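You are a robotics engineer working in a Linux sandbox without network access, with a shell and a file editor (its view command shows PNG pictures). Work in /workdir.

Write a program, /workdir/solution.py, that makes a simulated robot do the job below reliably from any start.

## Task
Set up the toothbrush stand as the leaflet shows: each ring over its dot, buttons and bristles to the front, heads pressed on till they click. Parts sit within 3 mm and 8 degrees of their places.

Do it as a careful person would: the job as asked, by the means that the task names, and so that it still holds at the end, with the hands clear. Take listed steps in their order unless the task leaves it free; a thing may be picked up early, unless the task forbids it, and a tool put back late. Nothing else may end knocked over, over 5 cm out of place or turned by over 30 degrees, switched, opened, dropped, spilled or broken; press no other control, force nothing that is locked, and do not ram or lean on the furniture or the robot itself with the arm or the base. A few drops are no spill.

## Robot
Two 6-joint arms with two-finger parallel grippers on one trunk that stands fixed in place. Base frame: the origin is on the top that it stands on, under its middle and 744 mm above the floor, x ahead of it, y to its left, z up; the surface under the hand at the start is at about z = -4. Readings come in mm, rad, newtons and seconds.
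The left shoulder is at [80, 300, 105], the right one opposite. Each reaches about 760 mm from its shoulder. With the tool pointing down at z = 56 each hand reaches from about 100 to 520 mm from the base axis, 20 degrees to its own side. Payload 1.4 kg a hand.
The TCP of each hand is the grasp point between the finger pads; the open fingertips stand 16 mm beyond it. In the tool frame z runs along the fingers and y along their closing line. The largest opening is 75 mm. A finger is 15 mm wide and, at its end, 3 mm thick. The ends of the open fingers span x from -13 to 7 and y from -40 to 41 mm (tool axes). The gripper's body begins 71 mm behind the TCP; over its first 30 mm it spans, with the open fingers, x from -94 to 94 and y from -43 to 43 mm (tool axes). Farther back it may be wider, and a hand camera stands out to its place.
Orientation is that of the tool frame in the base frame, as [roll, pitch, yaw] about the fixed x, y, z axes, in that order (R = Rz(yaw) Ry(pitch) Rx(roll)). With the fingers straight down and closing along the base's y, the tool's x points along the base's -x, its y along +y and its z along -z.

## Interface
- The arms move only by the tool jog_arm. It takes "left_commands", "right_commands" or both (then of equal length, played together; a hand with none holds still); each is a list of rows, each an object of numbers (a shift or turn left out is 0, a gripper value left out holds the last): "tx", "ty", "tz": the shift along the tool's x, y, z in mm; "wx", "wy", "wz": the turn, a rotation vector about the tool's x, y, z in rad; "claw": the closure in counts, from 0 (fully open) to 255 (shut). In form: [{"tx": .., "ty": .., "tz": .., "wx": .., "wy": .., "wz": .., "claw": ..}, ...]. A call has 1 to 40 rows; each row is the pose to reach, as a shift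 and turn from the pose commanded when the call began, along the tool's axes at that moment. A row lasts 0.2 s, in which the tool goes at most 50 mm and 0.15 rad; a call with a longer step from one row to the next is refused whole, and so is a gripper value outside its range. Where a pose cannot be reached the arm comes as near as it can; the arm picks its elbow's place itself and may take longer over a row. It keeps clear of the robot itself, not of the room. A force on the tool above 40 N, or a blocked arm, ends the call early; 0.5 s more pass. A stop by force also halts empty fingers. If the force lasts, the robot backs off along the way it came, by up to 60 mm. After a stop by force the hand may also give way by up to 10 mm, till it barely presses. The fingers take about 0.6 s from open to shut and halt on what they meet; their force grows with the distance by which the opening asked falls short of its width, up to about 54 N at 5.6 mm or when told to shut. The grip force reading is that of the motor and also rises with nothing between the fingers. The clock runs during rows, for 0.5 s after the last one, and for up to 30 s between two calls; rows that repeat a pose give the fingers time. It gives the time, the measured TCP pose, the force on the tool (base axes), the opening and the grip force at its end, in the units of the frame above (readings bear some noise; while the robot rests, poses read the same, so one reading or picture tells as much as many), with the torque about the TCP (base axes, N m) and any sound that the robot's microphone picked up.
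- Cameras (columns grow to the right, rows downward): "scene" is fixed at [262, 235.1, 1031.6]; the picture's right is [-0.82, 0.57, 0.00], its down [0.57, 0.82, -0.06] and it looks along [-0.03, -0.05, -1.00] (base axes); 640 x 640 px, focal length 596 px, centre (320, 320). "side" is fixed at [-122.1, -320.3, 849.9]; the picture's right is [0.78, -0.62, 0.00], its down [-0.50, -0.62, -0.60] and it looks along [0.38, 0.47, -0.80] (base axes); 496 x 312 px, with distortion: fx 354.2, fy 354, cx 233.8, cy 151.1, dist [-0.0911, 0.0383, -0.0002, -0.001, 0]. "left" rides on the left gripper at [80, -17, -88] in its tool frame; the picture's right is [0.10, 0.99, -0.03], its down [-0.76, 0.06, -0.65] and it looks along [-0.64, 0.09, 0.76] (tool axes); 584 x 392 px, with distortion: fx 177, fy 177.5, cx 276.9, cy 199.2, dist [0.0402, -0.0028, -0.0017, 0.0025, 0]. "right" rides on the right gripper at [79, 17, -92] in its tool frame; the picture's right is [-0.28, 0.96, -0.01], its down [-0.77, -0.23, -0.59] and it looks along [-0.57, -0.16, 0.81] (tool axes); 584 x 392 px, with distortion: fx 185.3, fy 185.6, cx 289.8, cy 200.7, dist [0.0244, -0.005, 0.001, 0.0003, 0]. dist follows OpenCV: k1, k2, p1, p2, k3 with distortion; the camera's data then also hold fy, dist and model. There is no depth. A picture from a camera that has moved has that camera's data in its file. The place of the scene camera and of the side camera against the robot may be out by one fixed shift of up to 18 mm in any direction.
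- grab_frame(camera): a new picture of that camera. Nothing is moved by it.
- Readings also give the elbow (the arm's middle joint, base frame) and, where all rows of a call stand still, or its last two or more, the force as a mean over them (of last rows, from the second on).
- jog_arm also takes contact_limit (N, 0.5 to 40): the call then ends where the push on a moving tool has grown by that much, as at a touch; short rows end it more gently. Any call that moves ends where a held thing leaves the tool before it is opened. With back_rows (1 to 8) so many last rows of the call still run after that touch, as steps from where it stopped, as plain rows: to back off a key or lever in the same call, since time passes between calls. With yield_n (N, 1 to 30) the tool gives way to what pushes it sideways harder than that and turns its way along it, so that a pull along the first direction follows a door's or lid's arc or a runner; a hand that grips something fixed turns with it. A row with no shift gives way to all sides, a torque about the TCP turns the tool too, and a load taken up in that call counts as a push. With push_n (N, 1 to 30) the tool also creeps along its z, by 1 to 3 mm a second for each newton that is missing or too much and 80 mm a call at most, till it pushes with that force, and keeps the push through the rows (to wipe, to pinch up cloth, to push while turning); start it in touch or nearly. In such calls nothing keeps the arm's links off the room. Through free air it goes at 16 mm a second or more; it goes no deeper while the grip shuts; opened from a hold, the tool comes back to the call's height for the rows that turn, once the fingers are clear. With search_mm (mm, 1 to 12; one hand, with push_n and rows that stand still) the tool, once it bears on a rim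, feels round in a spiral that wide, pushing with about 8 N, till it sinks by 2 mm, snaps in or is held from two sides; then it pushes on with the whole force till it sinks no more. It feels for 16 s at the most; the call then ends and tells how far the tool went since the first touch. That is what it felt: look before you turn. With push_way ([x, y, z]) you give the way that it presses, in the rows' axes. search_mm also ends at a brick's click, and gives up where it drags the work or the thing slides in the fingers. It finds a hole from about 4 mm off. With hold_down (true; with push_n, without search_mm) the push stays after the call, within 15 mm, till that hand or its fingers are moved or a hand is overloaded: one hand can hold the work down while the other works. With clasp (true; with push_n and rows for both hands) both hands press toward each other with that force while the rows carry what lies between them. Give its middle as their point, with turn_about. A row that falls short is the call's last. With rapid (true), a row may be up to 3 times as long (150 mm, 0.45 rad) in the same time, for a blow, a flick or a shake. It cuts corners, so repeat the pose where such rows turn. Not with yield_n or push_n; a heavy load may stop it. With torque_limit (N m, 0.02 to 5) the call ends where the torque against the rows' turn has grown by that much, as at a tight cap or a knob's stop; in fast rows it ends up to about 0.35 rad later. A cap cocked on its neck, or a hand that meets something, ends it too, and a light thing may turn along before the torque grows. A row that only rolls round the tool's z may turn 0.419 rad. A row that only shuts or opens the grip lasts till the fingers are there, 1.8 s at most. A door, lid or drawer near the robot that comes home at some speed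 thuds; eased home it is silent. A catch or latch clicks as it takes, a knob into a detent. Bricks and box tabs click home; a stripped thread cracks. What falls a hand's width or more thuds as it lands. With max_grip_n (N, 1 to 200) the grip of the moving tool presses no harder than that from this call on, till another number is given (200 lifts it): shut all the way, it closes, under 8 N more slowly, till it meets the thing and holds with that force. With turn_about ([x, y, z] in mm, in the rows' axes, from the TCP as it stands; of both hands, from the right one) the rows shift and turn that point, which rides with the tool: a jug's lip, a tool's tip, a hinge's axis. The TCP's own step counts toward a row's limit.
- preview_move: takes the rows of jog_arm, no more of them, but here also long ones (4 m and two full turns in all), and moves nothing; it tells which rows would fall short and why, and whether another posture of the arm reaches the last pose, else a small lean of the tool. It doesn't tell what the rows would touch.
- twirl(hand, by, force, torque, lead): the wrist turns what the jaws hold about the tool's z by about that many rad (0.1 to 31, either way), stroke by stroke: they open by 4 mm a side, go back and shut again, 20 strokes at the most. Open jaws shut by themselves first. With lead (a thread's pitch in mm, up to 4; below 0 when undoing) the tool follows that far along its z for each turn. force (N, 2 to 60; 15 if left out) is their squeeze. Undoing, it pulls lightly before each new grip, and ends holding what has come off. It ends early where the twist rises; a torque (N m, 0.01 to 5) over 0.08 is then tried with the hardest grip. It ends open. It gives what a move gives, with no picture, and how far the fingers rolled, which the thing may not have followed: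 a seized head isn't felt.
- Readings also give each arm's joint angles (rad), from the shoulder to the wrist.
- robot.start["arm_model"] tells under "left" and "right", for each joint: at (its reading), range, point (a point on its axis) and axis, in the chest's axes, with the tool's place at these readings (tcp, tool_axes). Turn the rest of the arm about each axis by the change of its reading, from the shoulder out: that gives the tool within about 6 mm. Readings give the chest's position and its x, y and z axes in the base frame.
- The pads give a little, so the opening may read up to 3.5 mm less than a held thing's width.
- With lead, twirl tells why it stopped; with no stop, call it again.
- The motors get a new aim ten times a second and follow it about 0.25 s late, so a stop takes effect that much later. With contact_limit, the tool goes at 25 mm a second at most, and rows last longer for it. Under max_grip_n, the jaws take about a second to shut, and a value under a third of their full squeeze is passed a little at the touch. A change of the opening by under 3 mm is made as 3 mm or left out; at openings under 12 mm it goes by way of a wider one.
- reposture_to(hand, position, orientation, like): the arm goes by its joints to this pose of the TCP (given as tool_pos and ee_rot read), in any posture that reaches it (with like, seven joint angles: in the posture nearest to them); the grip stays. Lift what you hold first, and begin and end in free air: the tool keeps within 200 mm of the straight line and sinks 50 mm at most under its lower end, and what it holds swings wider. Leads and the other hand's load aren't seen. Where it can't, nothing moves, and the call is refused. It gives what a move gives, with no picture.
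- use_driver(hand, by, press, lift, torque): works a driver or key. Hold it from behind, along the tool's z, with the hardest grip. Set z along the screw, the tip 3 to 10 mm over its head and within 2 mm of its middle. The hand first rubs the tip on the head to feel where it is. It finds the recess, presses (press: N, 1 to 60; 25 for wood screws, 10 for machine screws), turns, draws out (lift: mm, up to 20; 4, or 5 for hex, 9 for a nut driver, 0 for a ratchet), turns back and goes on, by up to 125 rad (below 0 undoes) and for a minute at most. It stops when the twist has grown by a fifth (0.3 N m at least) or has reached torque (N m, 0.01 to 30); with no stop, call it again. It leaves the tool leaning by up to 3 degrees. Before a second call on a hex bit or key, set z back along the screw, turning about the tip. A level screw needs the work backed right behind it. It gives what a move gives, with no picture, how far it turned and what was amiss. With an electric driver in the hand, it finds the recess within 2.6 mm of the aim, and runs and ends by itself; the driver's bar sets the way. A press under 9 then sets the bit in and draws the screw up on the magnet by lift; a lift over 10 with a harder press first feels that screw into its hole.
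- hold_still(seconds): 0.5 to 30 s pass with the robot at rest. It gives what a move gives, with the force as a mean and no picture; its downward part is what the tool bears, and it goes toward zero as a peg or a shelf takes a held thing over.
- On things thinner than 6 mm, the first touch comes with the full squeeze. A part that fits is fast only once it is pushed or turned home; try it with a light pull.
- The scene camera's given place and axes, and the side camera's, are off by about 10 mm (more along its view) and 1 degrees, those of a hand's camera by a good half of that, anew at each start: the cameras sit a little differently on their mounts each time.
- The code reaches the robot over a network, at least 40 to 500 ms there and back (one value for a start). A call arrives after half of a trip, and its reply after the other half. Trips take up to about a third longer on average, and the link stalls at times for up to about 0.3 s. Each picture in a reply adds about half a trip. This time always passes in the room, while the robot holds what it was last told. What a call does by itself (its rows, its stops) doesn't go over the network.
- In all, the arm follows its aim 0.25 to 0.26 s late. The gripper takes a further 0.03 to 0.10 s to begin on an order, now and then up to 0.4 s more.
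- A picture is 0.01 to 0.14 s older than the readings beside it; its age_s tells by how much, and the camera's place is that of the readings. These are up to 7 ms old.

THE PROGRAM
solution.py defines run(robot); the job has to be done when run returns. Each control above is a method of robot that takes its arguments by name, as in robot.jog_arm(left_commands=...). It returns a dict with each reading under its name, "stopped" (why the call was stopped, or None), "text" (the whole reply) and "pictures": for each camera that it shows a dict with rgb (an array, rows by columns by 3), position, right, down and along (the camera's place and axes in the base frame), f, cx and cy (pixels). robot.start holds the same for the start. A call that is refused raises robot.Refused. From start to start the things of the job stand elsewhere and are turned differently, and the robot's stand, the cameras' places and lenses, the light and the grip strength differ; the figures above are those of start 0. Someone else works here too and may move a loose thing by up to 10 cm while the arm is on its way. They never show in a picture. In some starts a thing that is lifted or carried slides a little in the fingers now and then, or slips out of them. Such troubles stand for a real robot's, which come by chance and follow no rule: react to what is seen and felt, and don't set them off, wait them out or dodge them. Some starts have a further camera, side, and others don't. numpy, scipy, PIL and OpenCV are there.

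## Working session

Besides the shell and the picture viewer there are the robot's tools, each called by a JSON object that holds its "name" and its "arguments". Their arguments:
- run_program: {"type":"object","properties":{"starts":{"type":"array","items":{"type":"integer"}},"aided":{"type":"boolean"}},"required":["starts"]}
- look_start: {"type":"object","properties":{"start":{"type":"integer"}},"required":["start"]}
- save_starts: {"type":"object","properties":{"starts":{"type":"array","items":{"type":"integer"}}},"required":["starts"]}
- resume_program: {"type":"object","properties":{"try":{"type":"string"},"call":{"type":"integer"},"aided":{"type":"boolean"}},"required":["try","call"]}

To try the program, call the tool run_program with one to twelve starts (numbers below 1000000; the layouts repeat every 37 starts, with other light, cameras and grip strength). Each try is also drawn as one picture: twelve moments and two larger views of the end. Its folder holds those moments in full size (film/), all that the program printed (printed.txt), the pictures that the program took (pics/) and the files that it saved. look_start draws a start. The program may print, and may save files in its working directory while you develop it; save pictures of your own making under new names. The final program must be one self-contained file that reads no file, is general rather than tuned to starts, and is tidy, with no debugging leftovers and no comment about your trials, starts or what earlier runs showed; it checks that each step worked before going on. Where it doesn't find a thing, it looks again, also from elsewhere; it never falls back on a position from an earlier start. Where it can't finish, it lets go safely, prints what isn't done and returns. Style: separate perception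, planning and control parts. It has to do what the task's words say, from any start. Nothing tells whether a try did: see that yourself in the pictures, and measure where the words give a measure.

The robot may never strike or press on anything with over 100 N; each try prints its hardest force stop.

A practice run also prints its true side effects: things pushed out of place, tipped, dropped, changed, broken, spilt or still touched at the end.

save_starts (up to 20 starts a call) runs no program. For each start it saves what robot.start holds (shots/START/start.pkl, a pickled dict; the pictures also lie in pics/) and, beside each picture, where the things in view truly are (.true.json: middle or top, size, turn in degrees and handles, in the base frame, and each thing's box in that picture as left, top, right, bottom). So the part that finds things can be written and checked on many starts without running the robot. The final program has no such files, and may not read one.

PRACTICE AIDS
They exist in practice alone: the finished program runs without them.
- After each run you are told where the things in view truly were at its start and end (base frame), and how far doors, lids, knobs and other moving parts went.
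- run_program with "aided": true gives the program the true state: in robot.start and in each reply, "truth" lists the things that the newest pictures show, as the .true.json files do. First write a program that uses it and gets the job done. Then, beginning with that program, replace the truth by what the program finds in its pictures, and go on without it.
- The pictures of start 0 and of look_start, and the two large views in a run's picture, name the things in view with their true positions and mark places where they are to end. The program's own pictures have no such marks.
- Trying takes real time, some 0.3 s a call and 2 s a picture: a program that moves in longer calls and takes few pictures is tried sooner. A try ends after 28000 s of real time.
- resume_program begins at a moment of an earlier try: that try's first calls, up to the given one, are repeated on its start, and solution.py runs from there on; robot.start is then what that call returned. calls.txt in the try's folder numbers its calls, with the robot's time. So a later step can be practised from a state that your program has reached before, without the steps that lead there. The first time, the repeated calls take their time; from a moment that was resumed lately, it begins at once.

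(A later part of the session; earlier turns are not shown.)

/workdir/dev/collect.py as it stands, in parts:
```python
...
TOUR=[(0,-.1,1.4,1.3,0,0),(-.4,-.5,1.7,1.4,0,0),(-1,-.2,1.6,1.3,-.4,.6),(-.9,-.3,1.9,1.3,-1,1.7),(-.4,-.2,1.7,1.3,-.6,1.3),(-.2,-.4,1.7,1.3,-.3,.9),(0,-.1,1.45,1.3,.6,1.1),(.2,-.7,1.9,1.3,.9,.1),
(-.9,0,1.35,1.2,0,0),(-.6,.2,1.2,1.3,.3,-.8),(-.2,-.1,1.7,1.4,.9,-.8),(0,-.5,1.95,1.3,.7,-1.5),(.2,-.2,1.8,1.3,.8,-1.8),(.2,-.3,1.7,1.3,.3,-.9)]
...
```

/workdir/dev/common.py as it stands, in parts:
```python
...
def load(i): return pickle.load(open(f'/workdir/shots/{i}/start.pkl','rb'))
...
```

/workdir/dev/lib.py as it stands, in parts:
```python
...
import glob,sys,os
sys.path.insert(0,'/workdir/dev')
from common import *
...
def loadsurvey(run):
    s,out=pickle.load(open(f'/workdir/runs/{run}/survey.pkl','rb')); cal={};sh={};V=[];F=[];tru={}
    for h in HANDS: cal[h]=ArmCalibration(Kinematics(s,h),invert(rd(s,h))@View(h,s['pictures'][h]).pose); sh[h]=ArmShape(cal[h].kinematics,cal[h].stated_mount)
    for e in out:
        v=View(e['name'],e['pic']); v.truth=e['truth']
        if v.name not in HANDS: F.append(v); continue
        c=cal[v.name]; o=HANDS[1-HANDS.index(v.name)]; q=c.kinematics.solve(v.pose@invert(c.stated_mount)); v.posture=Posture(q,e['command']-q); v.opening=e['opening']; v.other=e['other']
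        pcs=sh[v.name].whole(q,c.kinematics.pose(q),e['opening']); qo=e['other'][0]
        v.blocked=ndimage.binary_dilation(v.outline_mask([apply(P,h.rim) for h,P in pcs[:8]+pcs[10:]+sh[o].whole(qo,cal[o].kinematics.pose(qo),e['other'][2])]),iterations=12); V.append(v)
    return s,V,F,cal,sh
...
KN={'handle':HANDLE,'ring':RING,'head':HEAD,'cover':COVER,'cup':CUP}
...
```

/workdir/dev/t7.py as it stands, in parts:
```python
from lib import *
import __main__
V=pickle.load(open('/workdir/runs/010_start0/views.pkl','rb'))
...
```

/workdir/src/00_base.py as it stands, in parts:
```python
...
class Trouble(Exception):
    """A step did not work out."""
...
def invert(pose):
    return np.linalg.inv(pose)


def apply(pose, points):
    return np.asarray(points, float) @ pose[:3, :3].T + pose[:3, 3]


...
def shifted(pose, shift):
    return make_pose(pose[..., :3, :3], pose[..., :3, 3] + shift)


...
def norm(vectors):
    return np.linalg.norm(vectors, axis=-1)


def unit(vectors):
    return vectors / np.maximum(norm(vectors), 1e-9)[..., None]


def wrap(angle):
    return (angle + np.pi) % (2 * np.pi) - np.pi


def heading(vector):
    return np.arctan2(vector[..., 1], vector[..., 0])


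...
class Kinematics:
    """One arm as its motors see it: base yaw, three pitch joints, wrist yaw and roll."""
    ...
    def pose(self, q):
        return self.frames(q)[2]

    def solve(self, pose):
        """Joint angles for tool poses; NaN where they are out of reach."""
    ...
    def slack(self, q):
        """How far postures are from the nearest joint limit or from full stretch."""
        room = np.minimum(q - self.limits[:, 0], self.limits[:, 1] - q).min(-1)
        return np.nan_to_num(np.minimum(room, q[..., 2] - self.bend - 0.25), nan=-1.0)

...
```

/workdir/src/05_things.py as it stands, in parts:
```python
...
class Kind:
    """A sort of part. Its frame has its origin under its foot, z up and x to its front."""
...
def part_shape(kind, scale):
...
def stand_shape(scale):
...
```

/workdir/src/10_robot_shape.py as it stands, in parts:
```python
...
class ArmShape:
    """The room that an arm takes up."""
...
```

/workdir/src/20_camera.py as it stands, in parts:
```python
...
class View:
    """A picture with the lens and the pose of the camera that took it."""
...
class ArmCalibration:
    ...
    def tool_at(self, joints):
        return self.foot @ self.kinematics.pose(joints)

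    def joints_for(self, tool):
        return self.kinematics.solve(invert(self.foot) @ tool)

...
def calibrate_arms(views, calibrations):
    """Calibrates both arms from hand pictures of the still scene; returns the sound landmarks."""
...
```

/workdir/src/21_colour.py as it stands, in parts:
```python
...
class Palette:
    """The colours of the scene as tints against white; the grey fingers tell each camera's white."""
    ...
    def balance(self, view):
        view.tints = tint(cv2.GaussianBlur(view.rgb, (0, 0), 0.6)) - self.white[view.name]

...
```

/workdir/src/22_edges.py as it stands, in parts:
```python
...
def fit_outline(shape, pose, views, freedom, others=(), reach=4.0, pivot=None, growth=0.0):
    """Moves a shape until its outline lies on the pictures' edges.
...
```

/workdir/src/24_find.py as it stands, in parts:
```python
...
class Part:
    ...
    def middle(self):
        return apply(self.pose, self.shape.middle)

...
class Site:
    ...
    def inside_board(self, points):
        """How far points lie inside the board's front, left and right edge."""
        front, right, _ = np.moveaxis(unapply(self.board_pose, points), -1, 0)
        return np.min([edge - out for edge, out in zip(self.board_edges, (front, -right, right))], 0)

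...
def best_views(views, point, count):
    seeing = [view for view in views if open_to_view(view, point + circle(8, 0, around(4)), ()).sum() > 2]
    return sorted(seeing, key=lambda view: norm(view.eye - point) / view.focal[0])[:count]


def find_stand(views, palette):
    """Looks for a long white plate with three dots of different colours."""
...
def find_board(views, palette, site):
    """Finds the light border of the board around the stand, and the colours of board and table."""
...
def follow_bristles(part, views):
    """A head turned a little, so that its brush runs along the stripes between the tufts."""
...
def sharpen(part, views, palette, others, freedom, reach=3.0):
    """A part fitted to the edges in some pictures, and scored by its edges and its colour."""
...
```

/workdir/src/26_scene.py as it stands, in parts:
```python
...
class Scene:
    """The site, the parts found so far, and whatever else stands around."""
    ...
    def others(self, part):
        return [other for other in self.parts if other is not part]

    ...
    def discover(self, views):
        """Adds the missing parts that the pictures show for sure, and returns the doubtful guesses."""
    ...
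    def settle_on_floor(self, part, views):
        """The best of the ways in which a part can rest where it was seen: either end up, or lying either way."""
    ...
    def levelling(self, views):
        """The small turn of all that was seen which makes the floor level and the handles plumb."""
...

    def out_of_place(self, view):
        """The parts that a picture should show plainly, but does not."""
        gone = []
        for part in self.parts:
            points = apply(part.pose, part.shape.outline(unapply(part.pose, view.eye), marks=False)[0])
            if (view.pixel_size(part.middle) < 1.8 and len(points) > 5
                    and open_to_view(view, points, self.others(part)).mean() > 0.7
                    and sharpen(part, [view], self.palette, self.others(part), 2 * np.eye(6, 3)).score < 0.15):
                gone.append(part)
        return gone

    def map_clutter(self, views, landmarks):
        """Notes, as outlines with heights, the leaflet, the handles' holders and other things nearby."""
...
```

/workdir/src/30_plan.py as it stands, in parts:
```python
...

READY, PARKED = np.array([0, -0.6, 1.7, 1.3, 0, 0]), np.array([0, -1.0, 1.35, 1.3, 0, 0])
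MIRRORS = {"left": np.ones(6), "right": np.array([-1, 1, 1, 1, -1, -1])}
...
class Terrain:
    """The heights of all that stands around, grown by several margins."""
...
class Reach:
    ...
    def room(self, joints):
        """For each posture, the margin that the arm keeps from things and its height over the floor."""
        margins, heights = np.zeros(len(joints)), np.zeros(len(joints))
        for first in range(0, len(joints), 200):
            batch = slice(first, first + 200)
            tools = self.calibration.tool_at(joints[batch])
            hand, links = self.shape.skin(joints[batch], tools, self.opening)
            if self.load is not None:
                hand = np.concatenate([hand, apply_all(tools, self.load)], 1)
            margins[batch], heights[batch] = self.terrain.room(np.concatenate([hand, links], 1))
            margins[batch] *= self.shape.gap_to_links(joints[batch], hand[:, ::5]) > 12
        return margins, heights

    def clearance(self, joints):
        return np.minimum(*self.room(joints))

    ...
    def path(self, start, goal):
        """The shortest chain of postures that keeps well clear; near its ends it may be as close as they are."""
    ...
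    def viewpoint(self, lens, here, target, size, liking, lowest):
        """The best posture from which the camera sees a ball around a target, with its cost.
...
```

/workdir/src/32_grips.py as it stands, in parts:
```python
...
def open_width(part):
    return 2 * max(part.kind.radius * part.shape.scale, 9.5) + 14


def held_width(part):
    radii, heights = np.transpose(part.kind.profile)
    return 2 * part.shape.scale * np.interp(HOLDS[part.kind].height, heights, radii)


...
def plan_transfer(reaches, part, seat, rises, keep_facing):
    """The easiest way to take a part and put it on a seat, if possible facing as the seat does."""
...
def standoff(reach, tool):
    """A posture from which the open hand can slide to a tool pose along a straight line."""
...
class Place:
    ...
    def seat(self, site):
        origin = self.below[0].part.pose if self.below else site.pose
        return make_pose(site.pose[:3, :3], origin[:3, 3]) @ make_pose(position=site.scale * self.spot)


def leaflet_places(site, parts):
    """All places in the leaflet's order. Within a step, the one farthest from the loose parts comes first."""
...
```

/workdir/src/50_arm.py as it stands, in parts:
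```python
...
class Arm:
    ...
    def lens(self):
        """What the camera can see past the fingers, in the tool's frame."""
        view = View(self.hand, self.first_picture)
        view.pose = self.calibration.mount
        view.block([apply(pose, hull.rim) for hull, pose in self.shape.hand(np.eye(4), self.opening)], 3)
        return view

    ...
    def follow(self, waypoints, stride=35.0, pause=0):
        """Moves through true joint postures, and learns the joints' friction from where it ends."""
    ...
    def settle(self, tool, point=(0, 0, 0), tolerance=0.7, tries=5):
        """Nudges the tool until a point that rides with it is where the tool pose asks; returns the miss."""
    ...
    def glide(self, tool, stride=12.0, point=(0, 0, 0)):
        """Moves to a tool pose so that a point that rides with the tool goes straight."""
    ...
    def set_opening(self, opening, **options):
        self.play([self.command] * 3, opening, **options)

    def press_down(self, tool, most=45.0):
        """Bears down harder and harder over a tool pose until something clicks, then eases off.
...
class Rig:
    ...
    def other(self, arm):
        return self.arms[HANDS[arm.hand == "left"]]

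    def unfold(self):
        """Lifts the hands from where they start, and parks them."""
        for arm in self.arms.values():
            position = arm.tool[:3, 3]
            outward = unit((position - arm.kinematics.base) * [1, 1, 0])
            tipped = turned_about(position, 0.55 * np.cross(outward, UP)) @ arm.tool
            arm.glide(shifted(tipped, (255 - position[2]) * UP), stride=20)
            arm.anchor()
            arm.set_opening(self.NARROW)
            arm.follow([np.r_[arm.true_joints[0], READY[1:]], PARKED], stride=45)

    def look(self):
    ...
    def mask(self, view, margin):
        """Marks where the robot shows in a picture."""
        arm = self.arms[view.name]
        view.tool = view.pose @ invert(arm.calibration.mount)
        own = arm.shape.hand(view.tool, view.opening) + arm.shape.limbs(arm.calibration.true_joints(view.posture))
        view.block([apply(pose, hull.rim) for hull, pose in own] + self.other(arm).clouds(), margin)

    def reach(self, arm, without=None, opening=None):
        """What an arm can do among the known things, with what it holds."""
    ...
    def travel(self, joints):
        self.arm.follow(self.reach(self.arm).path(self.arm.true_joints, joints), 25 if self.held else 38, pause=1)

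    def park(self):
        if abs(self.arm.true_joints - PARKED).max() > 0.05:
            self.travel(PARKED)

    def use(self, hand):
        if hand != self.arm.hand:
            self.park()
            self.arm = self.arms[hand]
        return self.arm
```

```bash
cd /workdir && cat > src/60_scout.py <<'E'


# ======================================================================================
# Control: looking around
# ======================================================================================

class Scout:
    """Moves the cameras about and keeps the scene up to date."""

    def __init__(self, rig):
        self.rig = rig
        self.scene = None
        self.overview = []

    def tour(self, hand, postures):
        arm, views = self.rig.use(hand), []
        for joints in postures:
            arm.follow([joints], stride=45)
            views.append(self.rig.look())
            self.rig.mask(views[-1], 12)
        arm.follow([PARKED], stride=45)
        return views

    def calibrate(self):
        rig = self.rig
        landmarks = calibrate_arms(self.overview, {hand: arm.calibration for hand, arm in rig.arms.items()})
        for arm in rig.arms.values():
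            arm.shape = ArmShape(arm.kinematics, arm.calibration.mount)
        for view in self.overview:
            view.doubt = 0.25
            rig.mask(view, 2)
        return landmarks

    def find_site(self):
        palette = Palette(self.overview, {hand: arm.shape for hand, arm in self.rig.arms.items()})
        for view in self.overview:
            palette.balance(view)
        site = find_stand(self.overview, palette)
        if site is None:
            raise Trouble("the stand is not in sight")
        find_board(self.overview, palette, site)
        self.scene = Scene(site, palette)
        self.rig.terrain = Terrain(self.scene)

    def survey(self):
        """Looks at the whole work place from high up, calibrates the arms on it and finds the things."""
        rig = self.rig
        for hand in HANDS:
            self.overview += self.tour(hand, TOUR * MIRRORS[hand])
        self.calibrate()
        self.find_site()
        for hand, arm in rig.arms.items():
            postures = SIDE_TOUR * MIRRORS[hand]
            useful = self.scene.site.inside_board(arm.calibration.tool_at(postures)[:, :3, 3]) > -150
            self.overview += self.tour(hand, postures[useful & (rig.reach(arm).clearance(postures) > 16)])
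        landmarks = self.calibrate()
        self.find_site()
        scene = self.scene
        doubtful = scene.discover(self.overview)
        motion = scene.levelling(self.overview)
        for thing in self.overview + scene.parts + doubtful:
            thing.pose = motion @ thing.pose
        for arm in rig.arms.values():
            arm.calibration.levelling = motion
        scene.refit(self.overview)
        scene.parts += filter(scene.is_new, doubtful)
        scene.map_clutter(self.overview, apply(motion, landmarks))
        rig.terrain = Terrain(scene)
        debug("survey", self.overview, scene, *scene.parts)

    def glance(self):
        view = self.rig.look()
        self.scene.palette.balance(view)
        return view

    def look_at(self, target, size, wanted, earlier=(), lowest=30.0, distance=110.0):
        """A picture of a ball around a target, from near a wanted direction but not from those of earlier ones."""
        def liking(offsets):
            directions = unit(offsets)
            repeats = sum(np.maximum(directions @ unit(view.eye - target) - 0.6, 0) for view in earlier)
            return 1.5 * abs(np.log(norm(offsets) / distance)) + 2 * (1 - directions @ wanted) + 4 * repeats

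        rig, choices = self.rig, []
        for hand, arm in rig.arms.items():
            cost, joints = rig.reach(arm).viewpoint(arm.lens(), arm.true_joints, target, size, liking, lowest)
            choices.append((cost + 0.5 * (arm is not rig.arm), hand, joints))
        cost, hand, joints = min(choices, key=lambda choice: choice[0])
        if joints is None:
            raise Trouble("no camera can get a clear view")
        rig.use(hand)
        rig.travel(joints)
        return self.glance()

    def close_ups(self, part, count, lowest):
        """Pictures of a part from different sides, chosen to show which way it faces."""
        target, size, wanted = part.middle, part.shape.middle[2] + 8, UP
        if part.kind is HANDLE:
            target, size, wanted = apply(part.pose, 95 * UP), 55, unit(part.pose[:3, 0] + 0.6 * UP)
        elif part.kind is HEAD:
            target, size = apply(part.pose, 50 * UP), 32
        views = []
        for _ in range(count):
            views.append(self.look_at(target, size, wanted, views, lowest))
        return views

    def study(self, part):
        """Looks closely at a loose part."""
        scene = self.scene
        views = self.close_ups(part, 2, 90)
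        debug("study", views, scene, part)
        fresh = scene.settle_on_floor(part, views + best_views(self.overview, part.middle, 4))
        if part.kind is HEAD:
            fresh = follow_bristles(fresh, views)
        part.pose, part.score = fresh.pose, fresh.score
        debug("studied", part)

    def inspect(self, place):
        """Looks closely at a part that was put in its place."""
        scene, part = self.scene, place.part
        views = self.close_ups(part, 2, 90)
        debug("inspect", views, scene, part)
        freedom = np.diag([2, 2, 2, 0.01, 0.01, 0.2 * part.kind.keyed])
        fresh = sharpen(part, views, scene.palette, scene.others(part), freedom)
        if part.kind is HEAD:
            fresh = follow_bristles(fresh, views)
        part.pose, part.score = fresh.pose, fresh.score
        debug("inspected", part)
E
cat > src/70_job.py <<'E'


# ======================================================================================
# Control: the job
# ======================================================================================

class Job:
    """Brings the parts to their places, one by one."""

    def __init__(self, robot):
        self.rig = Rig(robot)
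        self.scout = Scout(self.rig)
        self.places = []

    @property
    def scene(self):
        return self.scout.scene

    def plan(self, part, place):
        reaches = {hand: self.rig.reach(arm, part, open_width(part)) for hand, arm in self.rig.arms.items()}
        rises = (3, 3) if part is place.part else (LIFT, HOLDS[part.kind].plunge + HOVER)
        return plan_transfer(reaches, part, place.seat(self.scene.site), rises, part.kind.keyed)

    def choose(self, place):
        used = [other.part for other in self.places]
        parts = [part for part in self.scene.parts if (part.kind, part.colour) == (place.kind, place.colour) and part not in used]
        if not parts:
            raise Trouble("none found")
        return min(parts, key=lambda part: self.plan(part, place).cost)

    def take(self, part, transfer):
        rig, arm = self.rig, self.rig.use(transfer.hand)
        tool = part.pose @ transfer.grip
        arm.set_opening(open_width(part))
        rig.travel(standoff(rig.reach(arm), tool))
        debug("standoff", [self.scout.glance()], self.scene, part)
        arm.glide(shifted(tool, 2 * UP))
        miss = arm.settle(tool, (0, 0, 12))
        debug("at grip", [self.scout.glance()], self.scene, part, miss, arm.force)
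        arm.set_opening(-1, max_grip_n=HOLDS[part.kind].squeeze)
        debug("gripped", arm.opening, held_width(part), arm.force)
        if not -4.5 < arm.opening - held_width(part) < 2.5:
            self.let_go(part)
            raise Trouble(f"the fingers missed the {part}")
        rig.held, rig.grip = part, invert(part.pose) @ arm.tool

    def let_go(self, part):
        rig, arm = self.rig, self.rig.arm
        rig.held = None
        arm.set_opening(open_width(part))
        arm.glide(arm.calibration.tool_at(standoff(rig.reach(arm), arm.tool)))

    def watch_held(self, label):
        rig = self.rig
        view = self.scout.glance()
        rig.held.pose = view.tool @ invert(rig.grip)
        debug(label, [view], self.scene, rig.held, rig.arm.opening, rig.arm.force)

    def fill(self, place):
        rig = self.rig
        part, turning = place.part or self.choose(place), place.part is not None
        if not turning:
            self.scout.study(part)
        transfer = self.plan(part, place)
        debug("plan", str(place), transfer.hand, transfer.cost)
        if not np.isfinite(transfer.cost):
            raise Trouble("no grip")
        self.take(part, transfer)
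        arm, plunge = rig.arm, HOLDS[part.kind].plunge
        arm.glide(shifted(arm.tool, (3 if turning else LIFT) * UP))
        self.watch_held("lifted")
        foot = invert(rig.grip)[:3, 3]
        if turning:
            arm.glide(shifted(transfer.goal @ rig.grip, (3 + 9 * (part.kind is HEAD)) * UP), point=foot)
        else:
            hover = shifted(transfer.goal @ rig.grip, (plunge + HOVER) * UP)
            rig.travel(arm.calibration.joints_for(hover))
            arm.settle(hover, foot)
            self.watch_held("hover")
            arm.settle(shifted(hover, -(HOVER - 2) * UP), foot)
        tool = shifted(transfer.goal @ rig.grip, 9 * (part.kind is HEAD) * UP)
        arm.glide(tool, 5)
        miss = arm.settle(tool, foot, 1.0, 2)
        self.watch_held(f"down {miss:.1f}")
        facing = abs(heading((invert(place.seat(self.scene.site)) @ transfer.goal)[:3, 0])) < 0.05
        if part.kind is HEAD and facing:
            arm.press_down(tool)
            self.watch_held("pressed")
        place.part = part
        self.let_go(part)
        debug("released", [self.scout.glance()], self.scene, part)
        self.scout.inspect(place)
        error = invert(place.seat(self.scene.site)) @ part.pose
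        debug("error", error[:3, 3], np.degrees(heading(error[:3, 0])))
        place.done = facing and (part.kind is not HANDLE or abs(heading(error[:3, 0])) < 0.07) or not part.kind.keyed

    def run(self):
        self.rig.unfold()
        self.scout.survey()
        self.places = leaflet_places(self.scene.site, self.scene.parts)
        for place in self.places:
            while not place.done and place.tries < 3 and all(other.done for other in place.below):
                place.tries += 1
                try:
                    self.fill(place)
                except Trouble as trouble:
                    print(f"{place}: {trouble}")
                    debug("trouble", [self.scout.glance()], self.scene, str(trouble))
                    if self.rig.held:
                        self.scene.parts.remove(self.rig.held)
                        self.rig.held = None
                    place.tries += 1
        self.rig.park()


def run(robot):
    Job(robot).run()
E
python3 - <<'E'
p='/workdir/src/26_scene.py'; s=open(p).read()
s=s.replace('''    def out_of_place(self, view):''','''    def refit(self, views):
        site = self.site
        site.pose = site.board_pose = fit_outline(site.shape, site.pose, best_views(views, site.pose[:3, 3], 14),
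                                                  np.diag([2, 2, 2, 0, 0, 0.02]), reach=2).pose
        self.parts = [self.settle_on_floor(part, best_views(views, part.middle, 8)) for part in self.parts]

    def out_of_place(self, view):''')
open(p,'w').write(s)
p='/workdir/dev/lib.py'; s=open(p).read()
s=s.replace("pcs[:8]+pcs[10:]","pcs[:7]+pcs[10:]")
s+='''
def _kind(n): return KN[n]
Kind.__reduce__=lambda s:(_kind,(s.name,))
'''
open(p,'w').write(s)
E
cat > dev/harness.py <<'E'
"dev: records a try (replies + snapshots), compares with the truth, and can replay the first calls of an earlier try"
import os; os.environ.setdefault('OMP_NUM_THREADS','1'); os.environ.setdefault('OPENBLAS_NUM_THREADS','1')
import sys,time,traceback,resource; sys.path.insert(0,'/workdir/dev')
import lib; from lib import *
cv2.setNumThreads(1)
def stream(f):
    f=open(f,'rb')
    while True:
        try: yield pickle.load(f)
        except (EOFError,pickle.UnpicklingError): return
class Done(BaseException): pass
class Rec:
    def __init__(s,robot,old=None,upto=0,out='.'):
        s.r=robot; s.old=stream(f'/workdir/runs/{old}/calls.pkl') if old else None; s.upto=upto; s.n=0; s.f=open(out+'/calls.pkl','wb'); s.log=open(out+'/log.txt','w',buffering=1); s.snap=open(out+'/snaps.pkl','wb')
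        s.start=next(s.old) if old else dict(robot.start); pickle.dump(s.start,s.f); s.Refused=robot.Refused if robot else type('Refused',(Exception,),{}); s.truth=s.start.get('truth',[]); s.all={}; lib.debug=s.debug
        lib.print=lambda *a:(print(f'[{s.n}]',*a),s.debug('PRINT',*map(str,a)))
    def __getattr__(s,name):
        def call(**k):
            if s.n<s.upto:
                try: n,k0,r=next(s.old)
                except StopIteration: raise Done()
                if n!=name or not same(k,k0): s.debug('DIVERGED',n,name); print('DIVERGED at',s.n,n,name); raise Done()
            elif s.r is None: raise Done()
            else: r=dict(getattr(s.r,name)(**k))
            s.n+=1; pickle.dump((name,k,r),s.f); s.f.flush(); s.truth=r.get('truth') or []
            if s.n<90:
                for t in s.truth: s.all[t['name'],tuple(t['centre'])]=t
            if r.get('heard') or r.get('stopped'): s.debug('HEARD',str(r.get('heard')),str(r.get('stopped')))
            return r
        return call
    def debug(s,*a):
        V=[x for x in a if isinstance(x,list) and x and isinstance(x[0],View)]; S=[x for x in a if isinstance(x,Scene)]; P=[x for x in a if isinstance(x,Part)]
        T=list(s.all.values()) if a[0]=='survey' else s.truth
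        if V and S:
            lean=lambda p:replace(p,shape=None); site=copy.copy(S[0].site); site.shape=None
            pickle.dump(dict(label=a[0],n=s.n,views=[{k:(np.packbits(x) if k=='blocked' else x) for k,x in v.__dict__.items() if k not in('levels','tints')} for v in V[0]],site=site,palette=S[0].palette,parts=[lean(p) for p in S[0].parts],
                clutter=S[0].clutter if a[0]=='survey' else None,part=lean(P[0]) if P else None,index=next((i for i,p in enumerate(S[0].parts) if P and p is P[0]),None),truth=T),s.snap); s.snap.flush()
        s.log.write(f'{s.n} '+' '.join(('\n    ' if len(P)>3 else '')+versus(x,T) if isinstance(x,Part) else '%.2f'%x if isinstance(x,(float,np.floating)) else str(x) for x in a if not isinstance(x,Scene) and not any(x is v for v in V))+'\n')
def same(a,b):
    if isinstance(a,dict): return a.keys()==b.keys() and all(same(a[k],b[k]) for k in a)
    if isinstance(a,list): return len(a)==len(b) and all(same(x,y) for x,y in zip(a,b))
    return abs(a-b)<.02 if isinstance(a,float) else a==b
def nearest(p,T):
    c=[t for t in T if t['name'].endswith(p.kind.name)]
    return min(c,key=lambda t:norm(p.middle-t['centre'])) if c else None
def versus(p,T):
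    t=nearest(p,T); o='%s %s y%.0f t%.0f s%.2f'%(p,p.middle.round().astype(int),np.degrees(heading(p.pose[:3,0])),np.degrees(np.arccos(np.clip(p.pose[2,2],-1,1))),p.score)
    if t: o+=' {d%s'%(p.middle-t['centre']).round(1)+(' dy%.0f'%np.degrees(wrap(heading(p.pose[:3,0])-np.radians(t['yaw']-90))) if p.kind.keyed else '')+' t%s}'%t['tilt']
    return o
def snaps(run,labels=None):
    for e in stream(f'/workdir/runs/{run}/snaps.pkl'):
        if labels and not e['label'].startswith(labels): continue
        V=[]
        for d in e['views']:
            v=View.__new__(View); v.__dict__.update(d); v.blocked=np.unpackbits(v.blocked)[:v.rgb.size//3].reshape(v.rgb.shape[:2])>0; e['palette'].balance(v); V.append(v)
        site=e['site']; site.shape=stand_shape(site.scale); S=Scene(site,e['palette']); S.parts=e['parts']; S.clutter=e['clutter']
        for p in S.parts+[e['part']]*(e['part'] is not None): p.shape=part_shape(p.kind,site.scale)
        yield e['label'],e['n'],V,S,(S.parts[e['index']] if e['index'] is not None else e['part']),e['truth']
def go(robot,old=None,upto=0,out='.'):
    R=Rec(robot,old,upto,out); t0=time.time()
    try: lib.run(R)
    except Done: pass
    except Exception: print(''.join(traceback.format_exc().splitlines(True)[-7:])); R.log.write(traceback.format_exc())
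    print('calls',R.n,'cpu %.0f real %.0f mem %d'%(time.process_time(),time.time()-t0,resource.getrusage(0).ru_maxrss//1024))
if __name__=='__main__':
    os.makedirs('/tmp/replay',exist_ok=True); go(None,sys.argv[1],int(sys.argv[2]) if len(sys.argv)>2 else 10**6,'/tmp/replay')
E
cat > solution.py <<'E'
import sys; sys.path.insert(0,'/workdir/dev')
import harness
def run(robot): harness.go(robot)
E
cd dev && python3 -c "import harness"
```

```text
(no output)
```

{"name": "run_program", "arguments": {"starts": [4], "aided": true}}

```text
start 4: the program ran to its end; ended at 69 s after 37 calls; force stops 0; side effects: none; picture: runs/013_start4/film.png
truly, at the start (base frame, mm): toothbrush handle middle [269.0, 348.0, 79.0], turned -47.0 degrees; pink ring middle [311.0, 244.0, 12.0], turned 162.0 degrees; brush cover middle [-6.0, -128.0, 12.0], turned 7.0 degrees; toothbrush handle middle [338.0, 337.0, 79.0], turned -31.0 degrees; teal ring middle [266.0, 244.0, 12.0], turned 25.0 degrees; brush cover middle [118.0, -29.0, 12.0], turned -53.0 degrees; toothbrush handle middle [406.0, 326.0, 79.0], turned 91.0 degrees; yellow ring middle [416.0, 235.0, 12.0], turned -95.0 degrees; brush cover middle [337.0, -186.0, 21.0], turned -1.0 degrees; mint rinsing cup middle [369.0, -6.0, 44.0], turned 26.0 degrees; mint rinsing cup middle [435.0, -179.0, 44.0], turned -173.0 degrees; brush head middle [179.0, -204.0, 42.0], turned -66.0 degrees; brush head middle [262.0, -225.0, 42.0], turned -54.0 degrees; brush head middle [316.0, -220.0, 42.0], turned -44.0 degrees; toothbrush work board middle [420.0, 29.0, 10.0], turned -99.0 degrees; toothbrush stand middle [265.0, 53.0, 26.0], turned -99.0 degrees
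truly, at the end (base frame, mm): toothbrush handle middle [269.0, 348.0, 79.0], turned -47.0 degrees; pink ring middle [311.0, 244.0, 12.0], turned 162.0 degrees; brush cover middle [-6.0, -128.0, 12.0], turned 7.0 degrees; toothbrush handle middle [338.0, 337.0, 79.0], turned -31.0 degrees; teal ring middle [266.0, 244.0, 12.0], turned 25.0 degrees; brush cover middle [118.0, -29.0, 12.0], turned -53.0 degrees; toothbrush handle middle [406.0, 326.0, 79.0], turned 91.0 degrees; yellow ring middle [416.0, 235.0, 12.0], turned -95.0 degrees; brush cover middle [337.0, -186.0, 21.0], turned -1.0 degrees; mint rinsing cup middle [369.0, -6.0, 44.0], turned 26.0 degrees; mint rinsing cup middle [435.0, -179.0, 44.0], turned -173.0 degrees; brush head middle [179.0, -204.0, 42.0], turned -66.0 degrees; brush head middle [262.0, -225.0, 42.0], turned -54.0 degrees; brush head middle [316.0, -220.0, 42.0], turned -44.0 degrees
  File "/workdir/src/50_arm.py", line 205, in travel
    self.arm.follow(self.reach(self.arm).path(self.arm.true_joints, joints), 25 if self.held else 38, pause=1)
                    ~~~~~~~~~~^^^^^^^^^^
  File "/workdir/src/50_arm.py", line 197, in reach
    parts = [part for part in self.terrain.scene.parts if part not in (without, self.held)]
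                              ^^^^^^^^^^^^^^^^^^
AttributeError: 'NoneType' object has no attribute 'scene'

calls 37 cpu 1 real 43 mem 135
```

```bash
cd /workdir/dev && cat > t40.py <<'E'
from harness import *
it=stream('/workdir/runs/013_start4/calls.pkl'); s=next(it); K={h:Kinematics(s,h) for h in HANDS}
for i,(n,k,r) in enumerate(it):
    if n!='grab_frame' and (i<12 or i>32): print(i,n,len(k.get('left_commands',k.get('right_commands',[]))),r['t'],[K[h].solve(rd(r,h)) for h in HANDS],r['text'][-200:] if i==36 else '')
E
python3 t40.py
```

```text
0 jog_arm 15 3.7 [array([-0.19,  0.03,  1.32,  1.26,  0.03, -0.2 ]), array([ 0.01,  0.45,  1.29,  1.43, -0.01,  0.02])] 
1 reposture_to 0 4.7 [array([-0.19,  0.03,  1.32,  1.26,  0.03, -0.2 ]), array([ 0.01,  0.45,  1.29,  1.43, -0.01,  0.01])] 
2 jog_arm 3 6.5 [array([-0.19,  0.03,  1.32,  1.26,  0.03, -0.2 ]), array([ 0.01,  0.45,  1.29,  1.43, -0.01,  0.02])] 
3 jog_arm 13 9.9 [array([-3.14, -0.21,  1.45,  3.4 , -0.  , -3.13]), array([ 0.01,  0.45,  1.29,  1.43, -0.01,  0.02])] 
4 jog_arm 16 13.8 [array([-3.14, -0.21,  1.45,  3.4 ,  0.  , -3.13]), array([ 0.01,  0.04,  1.3 ,  1.27, -0.01,  0.02])] 
5 reposture_to 0 14.8 [array([-3.14, -0.21,  1.45,  3.4 ,  0.  , -3.13]), array([ 0.01,  0.04,  1.3 ,  1.27, -0.01,  0.02])] 
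6 jog_arm 3 16.6 [array([-3.14, -0.21,  1.45,  3.4 ,  0.  , -3.13]), array([ 0.01,  0.04,  1.3 ,  1.27, -0.01,  0.02])] 
7 jog_arm 13 19.9 [array([-3.14, -0.21,  1.45,  3.4 ,  0.  , -3.13]), array([ 3.13, -0.21,  1.45,  3.42,  0.01,  3.13])] 
8 jog_arm 11 22.9 [array([ 0.01, -0.1 ,  1.38,  1.29,  0.  ,  0.  ]), array([ 3.13, -0.21,  1.45,  3.42,  0.01,  3.13])] 
10 jog_arm 7 25.5 [array([-0.39, -0.51,  1.69,  1.4 ,  0.  , -0.01]), array([ 3.13, -0.21,  1.45,  3.42,  0.01,  3.13])] 
34 jog_arm 12 64.7 [array([ 0.2, -0.3,  1.7,  1.3,  0.3, -0.9]), array([ 3.13, -0.21,  1.45,  3.42,  0.01,  3.13])] 
36 jog_arm 16 69.0 [array([-3.14, -0.21,  1.45,  3.4 ,  0.  ,  3.14]), array([ 3.13, -0.21,  1.45,  3.42,  0.01,  3.13])] 9]
right_elbow: [-141.9, -297.0, 246.9]
left joints allow a turn about the tool's z of: [1.92, -1.92]
chest position: [-0.0, 0.1, 104.9]
chest axes: [[1.0, 0.0, 0.0], [0.0, 1.0, 0.0], [0.0, 0.0, 1.0]]
```

```bash
cd /workdir && python3 - <<'E'
def sub(p,*pairs):
    s=open(p).read()
    for a,b in pairs:
        assert a in s,(p,a); s=s.replace(a,b)
    open(p,'w').write(s)
open('dev/ed.py','w').write('''def sub(p,*pairs):
    p=p if p[0]=='/' else __import__('glob').glob('/workdir/src/'+p+'*')[0]; s=open(p).read()
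    for a,b in zip(pairs[::2],pairs[1::2]):
        assert s.count(a)>=1,(p,a); s=s.replace(a,b)
    open(p,'w').write(s)
def block(p,a,b,new):
    "replaces from the text a up to (not including) the text b"
    p=__import__('glob').glob('/workdir/src/'+p+'*')[0]; s=open(p).read(); i=s.index(a); j=s.index(b,i+1) if b else len(s); open(p,'w').write(s[:i]+new+s[j:])
''')
sub('src/00_base.py',('''        """How far postures are from the nearest joint limit or from full stretch."""
        room = np.minimum(q - self.limits[:, 0], self.limits[:, 1] - q).min(-1)
        return np.nan_to_num(np.minimum(room, q[..., 2] - self.bend - 0.25), nan=-1.0)''','''        """How far postures are from a joint limit, from full stretch, and from the wrist being over the foot."""
        room = np.minimum(q - self.limits[:, 0], self.limits[:, 1] - q).min(-1)
        out = self.lengths[0] + np.sin(np.cumsum(q[..., 1:4], -1) - [0, self.bend, 0]) @ self.lengths[1:]
        return np.nan_to_num(np.min([room, q[..., 2] - self.bend - 0.25, (out - 35) / 200], 0), nan=-1.0)'''))
sub('src/30_plan.py',("READY, PARKED = np.array([0, -0.6, 1.7, 1.3, 0, 0]), np.array([0, -1.0, 1.35, 1.3, 0, 0])","READY, ASIDE = np.array([0, -0.6, 1.7, 1.3, 0, 0]), np.array([1.3, -0.6, 1.7, 1.3, 0, 0])"),
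("        return margins, heights\n","        return margins * (self.kinematics.slack(joints) > 0), heights\n"))
sub('src/50_arm.py',("READY[1:]], PARKED], stride","READY[1:]], READY], stride"),
('''        if abs(self.arm.true_joints - PARKED).max() > 0.05:
            self.travel(PARKED)
''','''        """Folds the working arm, and turns it aside where no wall is near."""
        aside = ASIDE * MIRRORS[self.arm.hand]
        self.travel(aside if self.reach(self.arm).clearance(aside[None])[0] > 16 else READY)
'''),("and parks them","and folds the arms"))
sub('src/60_scout.py',('''        arm, views = self.rig.use(hand), []
''','''        arm = self.rig.arm = self.rig.arms[hand]
        views = []
'''),("[PARKED]","[READY]"))
E
```

```text
(no output)
```

{"name": "run_program", "arguments": {"starts": [4], "aided": true}}

```text
start 4: the program ran to its end; ended at 561 s after 279 calls; force stops 0; side effects: none; picture: runs/014_start4/film.png
truly, at the start (base frame, mm): toothbrush handle middle [269.0, 348.0, 79.0], turned -47.0 degrees; pink ring middle [311.0, 244.0, 12.0], turned 162.0 degrees; brush cover middle [-6.0, -128.0, 12.0], turned 7.0 degrees; toothbrush handle middle [338.0, 337.0, 79.0], turned -31.0 degrees; teal ring middle [266.0, 244.0, 12.0], turned 25.0 degrees; brush cover middle [118.0, -29.0, 12.0], turned -53.0 degrees; toothbrush handle middle [406.0, 326.0, 79.0], turned 91.0 degrees; yellow ring middle [416.0, 235.0, 12.0], turned -95.0 degrees; brush cover middle [337.0, -186.0, 21.0], turned -1.0 degrees; mint rinsing cup middle [369.0, -6.0, 44.0], turned 26.0 degrees; mint rinsing cup middle [435.0, -179.0, 44.0], turned -173.0 degrees; brush head middle [179.0, -204.0, 42.0], turned -66.0 degrees; brush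 head middle [262.0, -225.0, 42.0], turned -54.0 degrees; brush head middle [316.0, -220.0, 42.0], turned -44.0 degrees; toothbrush work board middle [420.0, 29.0, 10.0], turned -99.0 degrees; toothbrush stand middle [265.0, 53.0, 26.0], turned -99.0 degrees
truly, at the end (base frame, mm): toothbrush handle middle [312.0, -87.0, 96.0], turned -100.0 degrees; pink ring middle [312.0, 244.0, 12.0], turned 162.0 degrees; brush cover middle [-6.0, -128.0, 12.0], turned 7.0 degrees; toothbrush handle middle [379.0, 42.0, 19.0], turned -22.0 degrees; teal ring middle [266.0, 244.0, 12.0], turned 25.0 degrees; brush cover middle [118.0, -29.0, 12.0], turned -53.0 degrees; toothbrush handle middle [406.0, 326.0, 79.0], turned 91.0 degrees; yellow ring middle [416.0, 235.0, 12.0], turned -95.0 degrees; brush cover middle [338.0, -188.0, 21.0], turned 2.0 degrees; mint rinsing cup middle [314.0, 82.0, 61.0], turned 40.0 degrees; mint rinsing cup middle [452.0, -229.0, 30.0], turned -163.0 degrees; brush head middle [179.0, -204.0, 42.0], turned -66.0 degrees; brush head middle [262.0, -225.0, 42.0], turned -54.0 degrees; brush head middle [317.0, -220.0, 42.0], turned -44.0 degrees; blue pyjama shorts middle [213.0, -494.0, 32.0], its own corners (two of the hem, then the upper outer ends) [[195.0, -540.0, 1.0], [313.0, -553.0, 1.0], [343.0, -447.0, 4.0], [200.0, -398.0, 3.0]], the middle of its top edge [292.0, -485.0, 1.0], 19% lying open; orange coupling middle [309.0, 558.0, 17.0], turned -158.0 degrees
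[124] white handle (middle): the fingers missed the white handle
[139] white handle (middle): the fingers missed the white handle
[182] yellow ring (right): no grip
[187] yellow ring (right): no grip
[192] pink ring (left): no grip
[197] pink ring (left): no grip
[259] mint cup (right): the fingers missed the mint cup
[277] mint cup (right): the fingers missed the mint cup
calls 279 cpu 64 real 614 mem 440
```

```bash
cd /workdir && cut -c1-190 runs/014_start4/log.txt | head -90
```

```text
66 calibration 839 4339 0.24 [0.66 0.22 0.27 0.49 0.61 0.47]
74 calibration 966 5012 0.25 [0.67 0.21 0.27 0.51 0.58 0.46]
74 survey 
    pink ring [311 245  13] y0 t0 s0.84 {d[-0.1  0.8  1.1] t0} 
    teal ring [265 245  13] y0 t0 s0.84 {d[-0.7  1.   1. ] t0} 
    blue cover [ 337 -185   21] y0 t0 s0.86 {d[-0.4  0.9 -0.4] t0} 
    yellow ring [416 236  13] y0 t0 s0.77 {d[-0.4  0.7  1. ] t0} 
    white head [ 263 -224   43] y-145 t0 s0.76 {d[0.5 0.9 0.9] dy-1 t0} 
    white head [ 318 -218   43] y-135 t0 s0.78 {d[1.6 2.1 0.8] dy-1 t0} 
    white handle [406 327  79] y17 t0 s0.80 {d[0.2 0.9 0.4] dy16 t0} 
    white head [ 180 -203   43] y-156 t0 s0.74 {d[0.8 1.3 1. ] dy-0 t0} 
    blue cover [  -6 -128   13] y0 t0 s0.79 {d[-0.5 -0.2  1.4] t0} 
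    white handle [338 338  80] y-120 t0 s0.74 {d[-0.3  0.9  0.8] dy1 t0} 
    blue cover [118 -28  12] y0 t0 s0.69 {d[-0.2  0.5  0.4] t0} 
    mint cup [ 435 -178   45] y0 t0 s0.65 {d[-0.   1.   0.9] t0} 
    white handle [269 349  80] y-138 t0 s0.71 {d[0.1 0.7 1.3] dy-1 t0} 
    mint cup [369  -5  46] y0 t0 s0.64 {d[-0.1  0.9  1.5] t0}
79 study white handle [269 349  80] y-138 t0 s0.71 {d[0.1 0.7 1.3] dy-1 t0}
79 studied white handle [269 349  80] y-138 t0 s0.70 {d[0.  0.7 1. ] dy-1 t0}
79 plan white handle (right) left 0.62
82 standoff white handle [269 349  80] y-138 t0 s0.70 {d[0.  0.7 1. ] dy-1 t0}
87 at grip white handle [269 349  80] y-138 t0 s0.70 {d[0.  0.7 1. ] dy-1 t0} 0.98 [ 0.4  0.8 -1.1]
88 gripped 20.70 25.16 [ 0.6 -0.1 -0.2]
90 lifted white handle [267 347 102] y-138 t0 s0.70 {d[-0.1 -0.1  0.3] dy0 t1} 20.70 [-0.4  0.  -1.6]
94 hover white handle [265   2 127] y171 t0 s0.70 {d[-0.6 -0.3  0. ] dy-0 t0} 20.70 [-0.2  1.1 -0.2]
99 down 1.1 white handle [267   1  96] y171 t0 s0.70 {d[-0.5 -0.   0.2] dy-0 t0} 20.70 [-0.9  0.6 -0.6]
102 released white handle [267   1  96] y171 t0 s0.70 {d[-0.5 -0.   0.2] dy-0 t0}
107 inspect white handle [267   1  96] y171 t0 s0.70 {d[-0.5 -0.   0.2] dy-0 t0}
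107 inspected white handle [267   1  96] y172 t0 s0.60 {d[-0.1  0.  -0. ] dy1 t0}
107 error [-0.84  0.32 -0.77] 0.52
111 study white handle [338 338  80] y-120 t0 s0.74 {d[-0.3  0.9  0.8] dy1 t0}
111 studied white handle [338 338  79] y-121 t0 s0.66 {d[-0.3  0.9 -0.1] dy-0 t0}
111 plan white handle (middle) right 4.02
114 standoff white handle [338 338  79] y-121 t0 s0.66 {d[-0.3  0.9 -0.1] dy-0 t0}
121 at grip white handle [338 338  79] y-121 t0 s0.66 {d[-0.3  0.9 -0.1] dy-0 t0} 2.96 [ 0.1 -0.1  1. ]
122 gripped 20.40 25.16 [-0.7 -2.7  0.4]
124 PRINT white handle (middle): the fingers missed the white handle
125 trouble the fingers missed the white handle
129 study white handle [338 338  79] y-121 t0 s0.66 {d[-0.3  0.9 -0.1] dy-1 t0}
129 studied white handle [338 338  79] y-120 t0 s0.66 {d[-0.3  1.   0.1] dy-0 t0}
129 plan white handle (middle) right 4.01
132 standoff white handle [338 338  79] y-120 t0 s0.66 {d[-0.3  1.   0.1] dy-0 t0}
136 at grip white handle [338 338  79] y-120 t0 s0.66 {d[-0.3  1.   0.1] dy-0 t0} 0.77 [-0.5  0.2  0.4]
137 gripped 20.40 25.16 [-0.3 -0.4  2.9]
139 PRINT white handle (middle): the fingers missed the white handle
140 trouble the fingers missed the white handle
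144 study white handle [338 338  79] y-120 t0 s0.66 {d[-0.3 -0.   0.1] dy-1 t0}
144 studied white handle [338 338  79] y-120 t0 s0.69 {d[-0.3  0.   0.1] dy-1 t0}
144 plan white handle (left) right 4.10
147 standoff white handle [338 338  79] y-120 t0 s0.69 {d[-0.3  0.   0.1] dy-1 t0}
152 at grip white handle [338 338  79] y-120 t0 s0.69 {d[-0.3  0.   0.1] dy-1 t0} 0.58 [0.7 0.4 1.1]
153 gripped 21.10 25.16 [-0.1 -0.1  3.2]
155 lifted white handle [337 336  97] y-120 t1 s0.69 {d[ 0.9 -0.4  0.5] dy-2 t1} 21.10 [-1.  -2.8 -0.6]
162 hover white handle [279  99 123] y171 t2 s0.69 {d[-0.5 -0.6  0.7] dy-2 t1} 21.00 [0.  1.6 0.1]
171 down 21.8 white handle [287 108 115] y171 t5 s0.69 {d[ 0.8 -1.8 -1.3] dy-7 t3} 20.90 [-2.8  1.4  7.3]
174 released white handle [287 108 115] y171 t5 s0.69 {d[ 19.8 108.2  18.7] dy3 t0}
178 inspect white handle [287 108 115] y171 t5 s0.69 {d[ 18.8 107.2  18.7] dy3 t0}
178 inspected white handle [288 108 114] y172 t5 s0.03 {d[ 20.5 106.8  17.7] dy4 t0}
178 error [-11.59  -7.55  17.28] 0.75
182 study yellow ring [416 236  13] y0 t0 s0.77 {d[-0.4  0.7  1. ] t0}
182 studied yellow ring [416 236  13] y0 t0 s0.51 {d[-0.1  0.7  0.6] t0}
182 plan yellow ring (right) left inf
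182 PRINT yellow ring (right): no grip
183 trouble no grip
187 study yellow ring [416 236  13] y0 t0 s0.51 {d[-0.1  0.7  0.6] t0}
187 studied yellow ring [416 236  13] y0 t0 s0.50 {d[-0.1  0.6  0.9] t0}
187 plan yellow ring (right) left inf
187 PRINT yellow ring (right): no grip
188 trouble no grip
192 study pink ring [311 245  13] y0 t0 s0.84 {d[-1.1  0.8  1.1] t0}
192 studied pink ring [311 245  13] y0 t0 s0.82 {d[-1.1  0.9  1.3] t0}
192 plan pink ring (left) left inf
192 PRINT pink ring (left): no grip
193 trouble no grip
197 study pink ring [311 245  13] y0 t0 s0.82 {d[-1.1  0.9  1.3] t0}
197 studied pink ring [311 245  13] y0 t0 s0.82 {d[-1.1  0.9  1.2] t0}
197 plan pink ring (left) left inf
197 PRINT pink ring (left): no grip
198 trouble no grip
202 study mint cup [369  -5  46] y0 t0 s0.64 {d[-12.1   4.9   1.5] t0}
202 studied mint cup [370  -5  44] y0 t0 s0.56 {d[-11.5   5.    0.3] t0}
202 plan mint cup (left) left 2.02
206 standoff mint cup [370  -5  44] y0 t0 s0.56 {d[-11.5   5.    0.3] t0}
213 at grip mint cup [370  -5  44] y0 t0 s0.56 {d[-10.5   4.   -0.7] t3} 1.22 [-2.1 -0.7  0.7]
214 gripped 46.10 48.36 [-2.1  0.4  0.4]
216 lifted mint cup [370  -4  64] y0 t1 s0.56 {d[-1.9  1.5 -2.9] t2} 46.10 [-0.6 -0.3 -0.9]
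222 hover mint cup [283 169  78] y13 t0 s0.56 {d[-2.5  1.4 -1.9] t3} 46.10 [-1.5 -0.8 -0.1]
230 down 2.2 mint cup [282 169  62] y13 t0 s0.56 {d[-2.3  1.7 -2.6] t2} 46.10 [-1.1  0.3  2. ]
233 released mint cup [282 169  62] y13 t0 s0.56 {d[-2.3  0.7  1.4] t0}
237 inspect mint cup [282 169  62] y13 t0 s0.56 {d[-2.3  0.7  1.4] t0}
```

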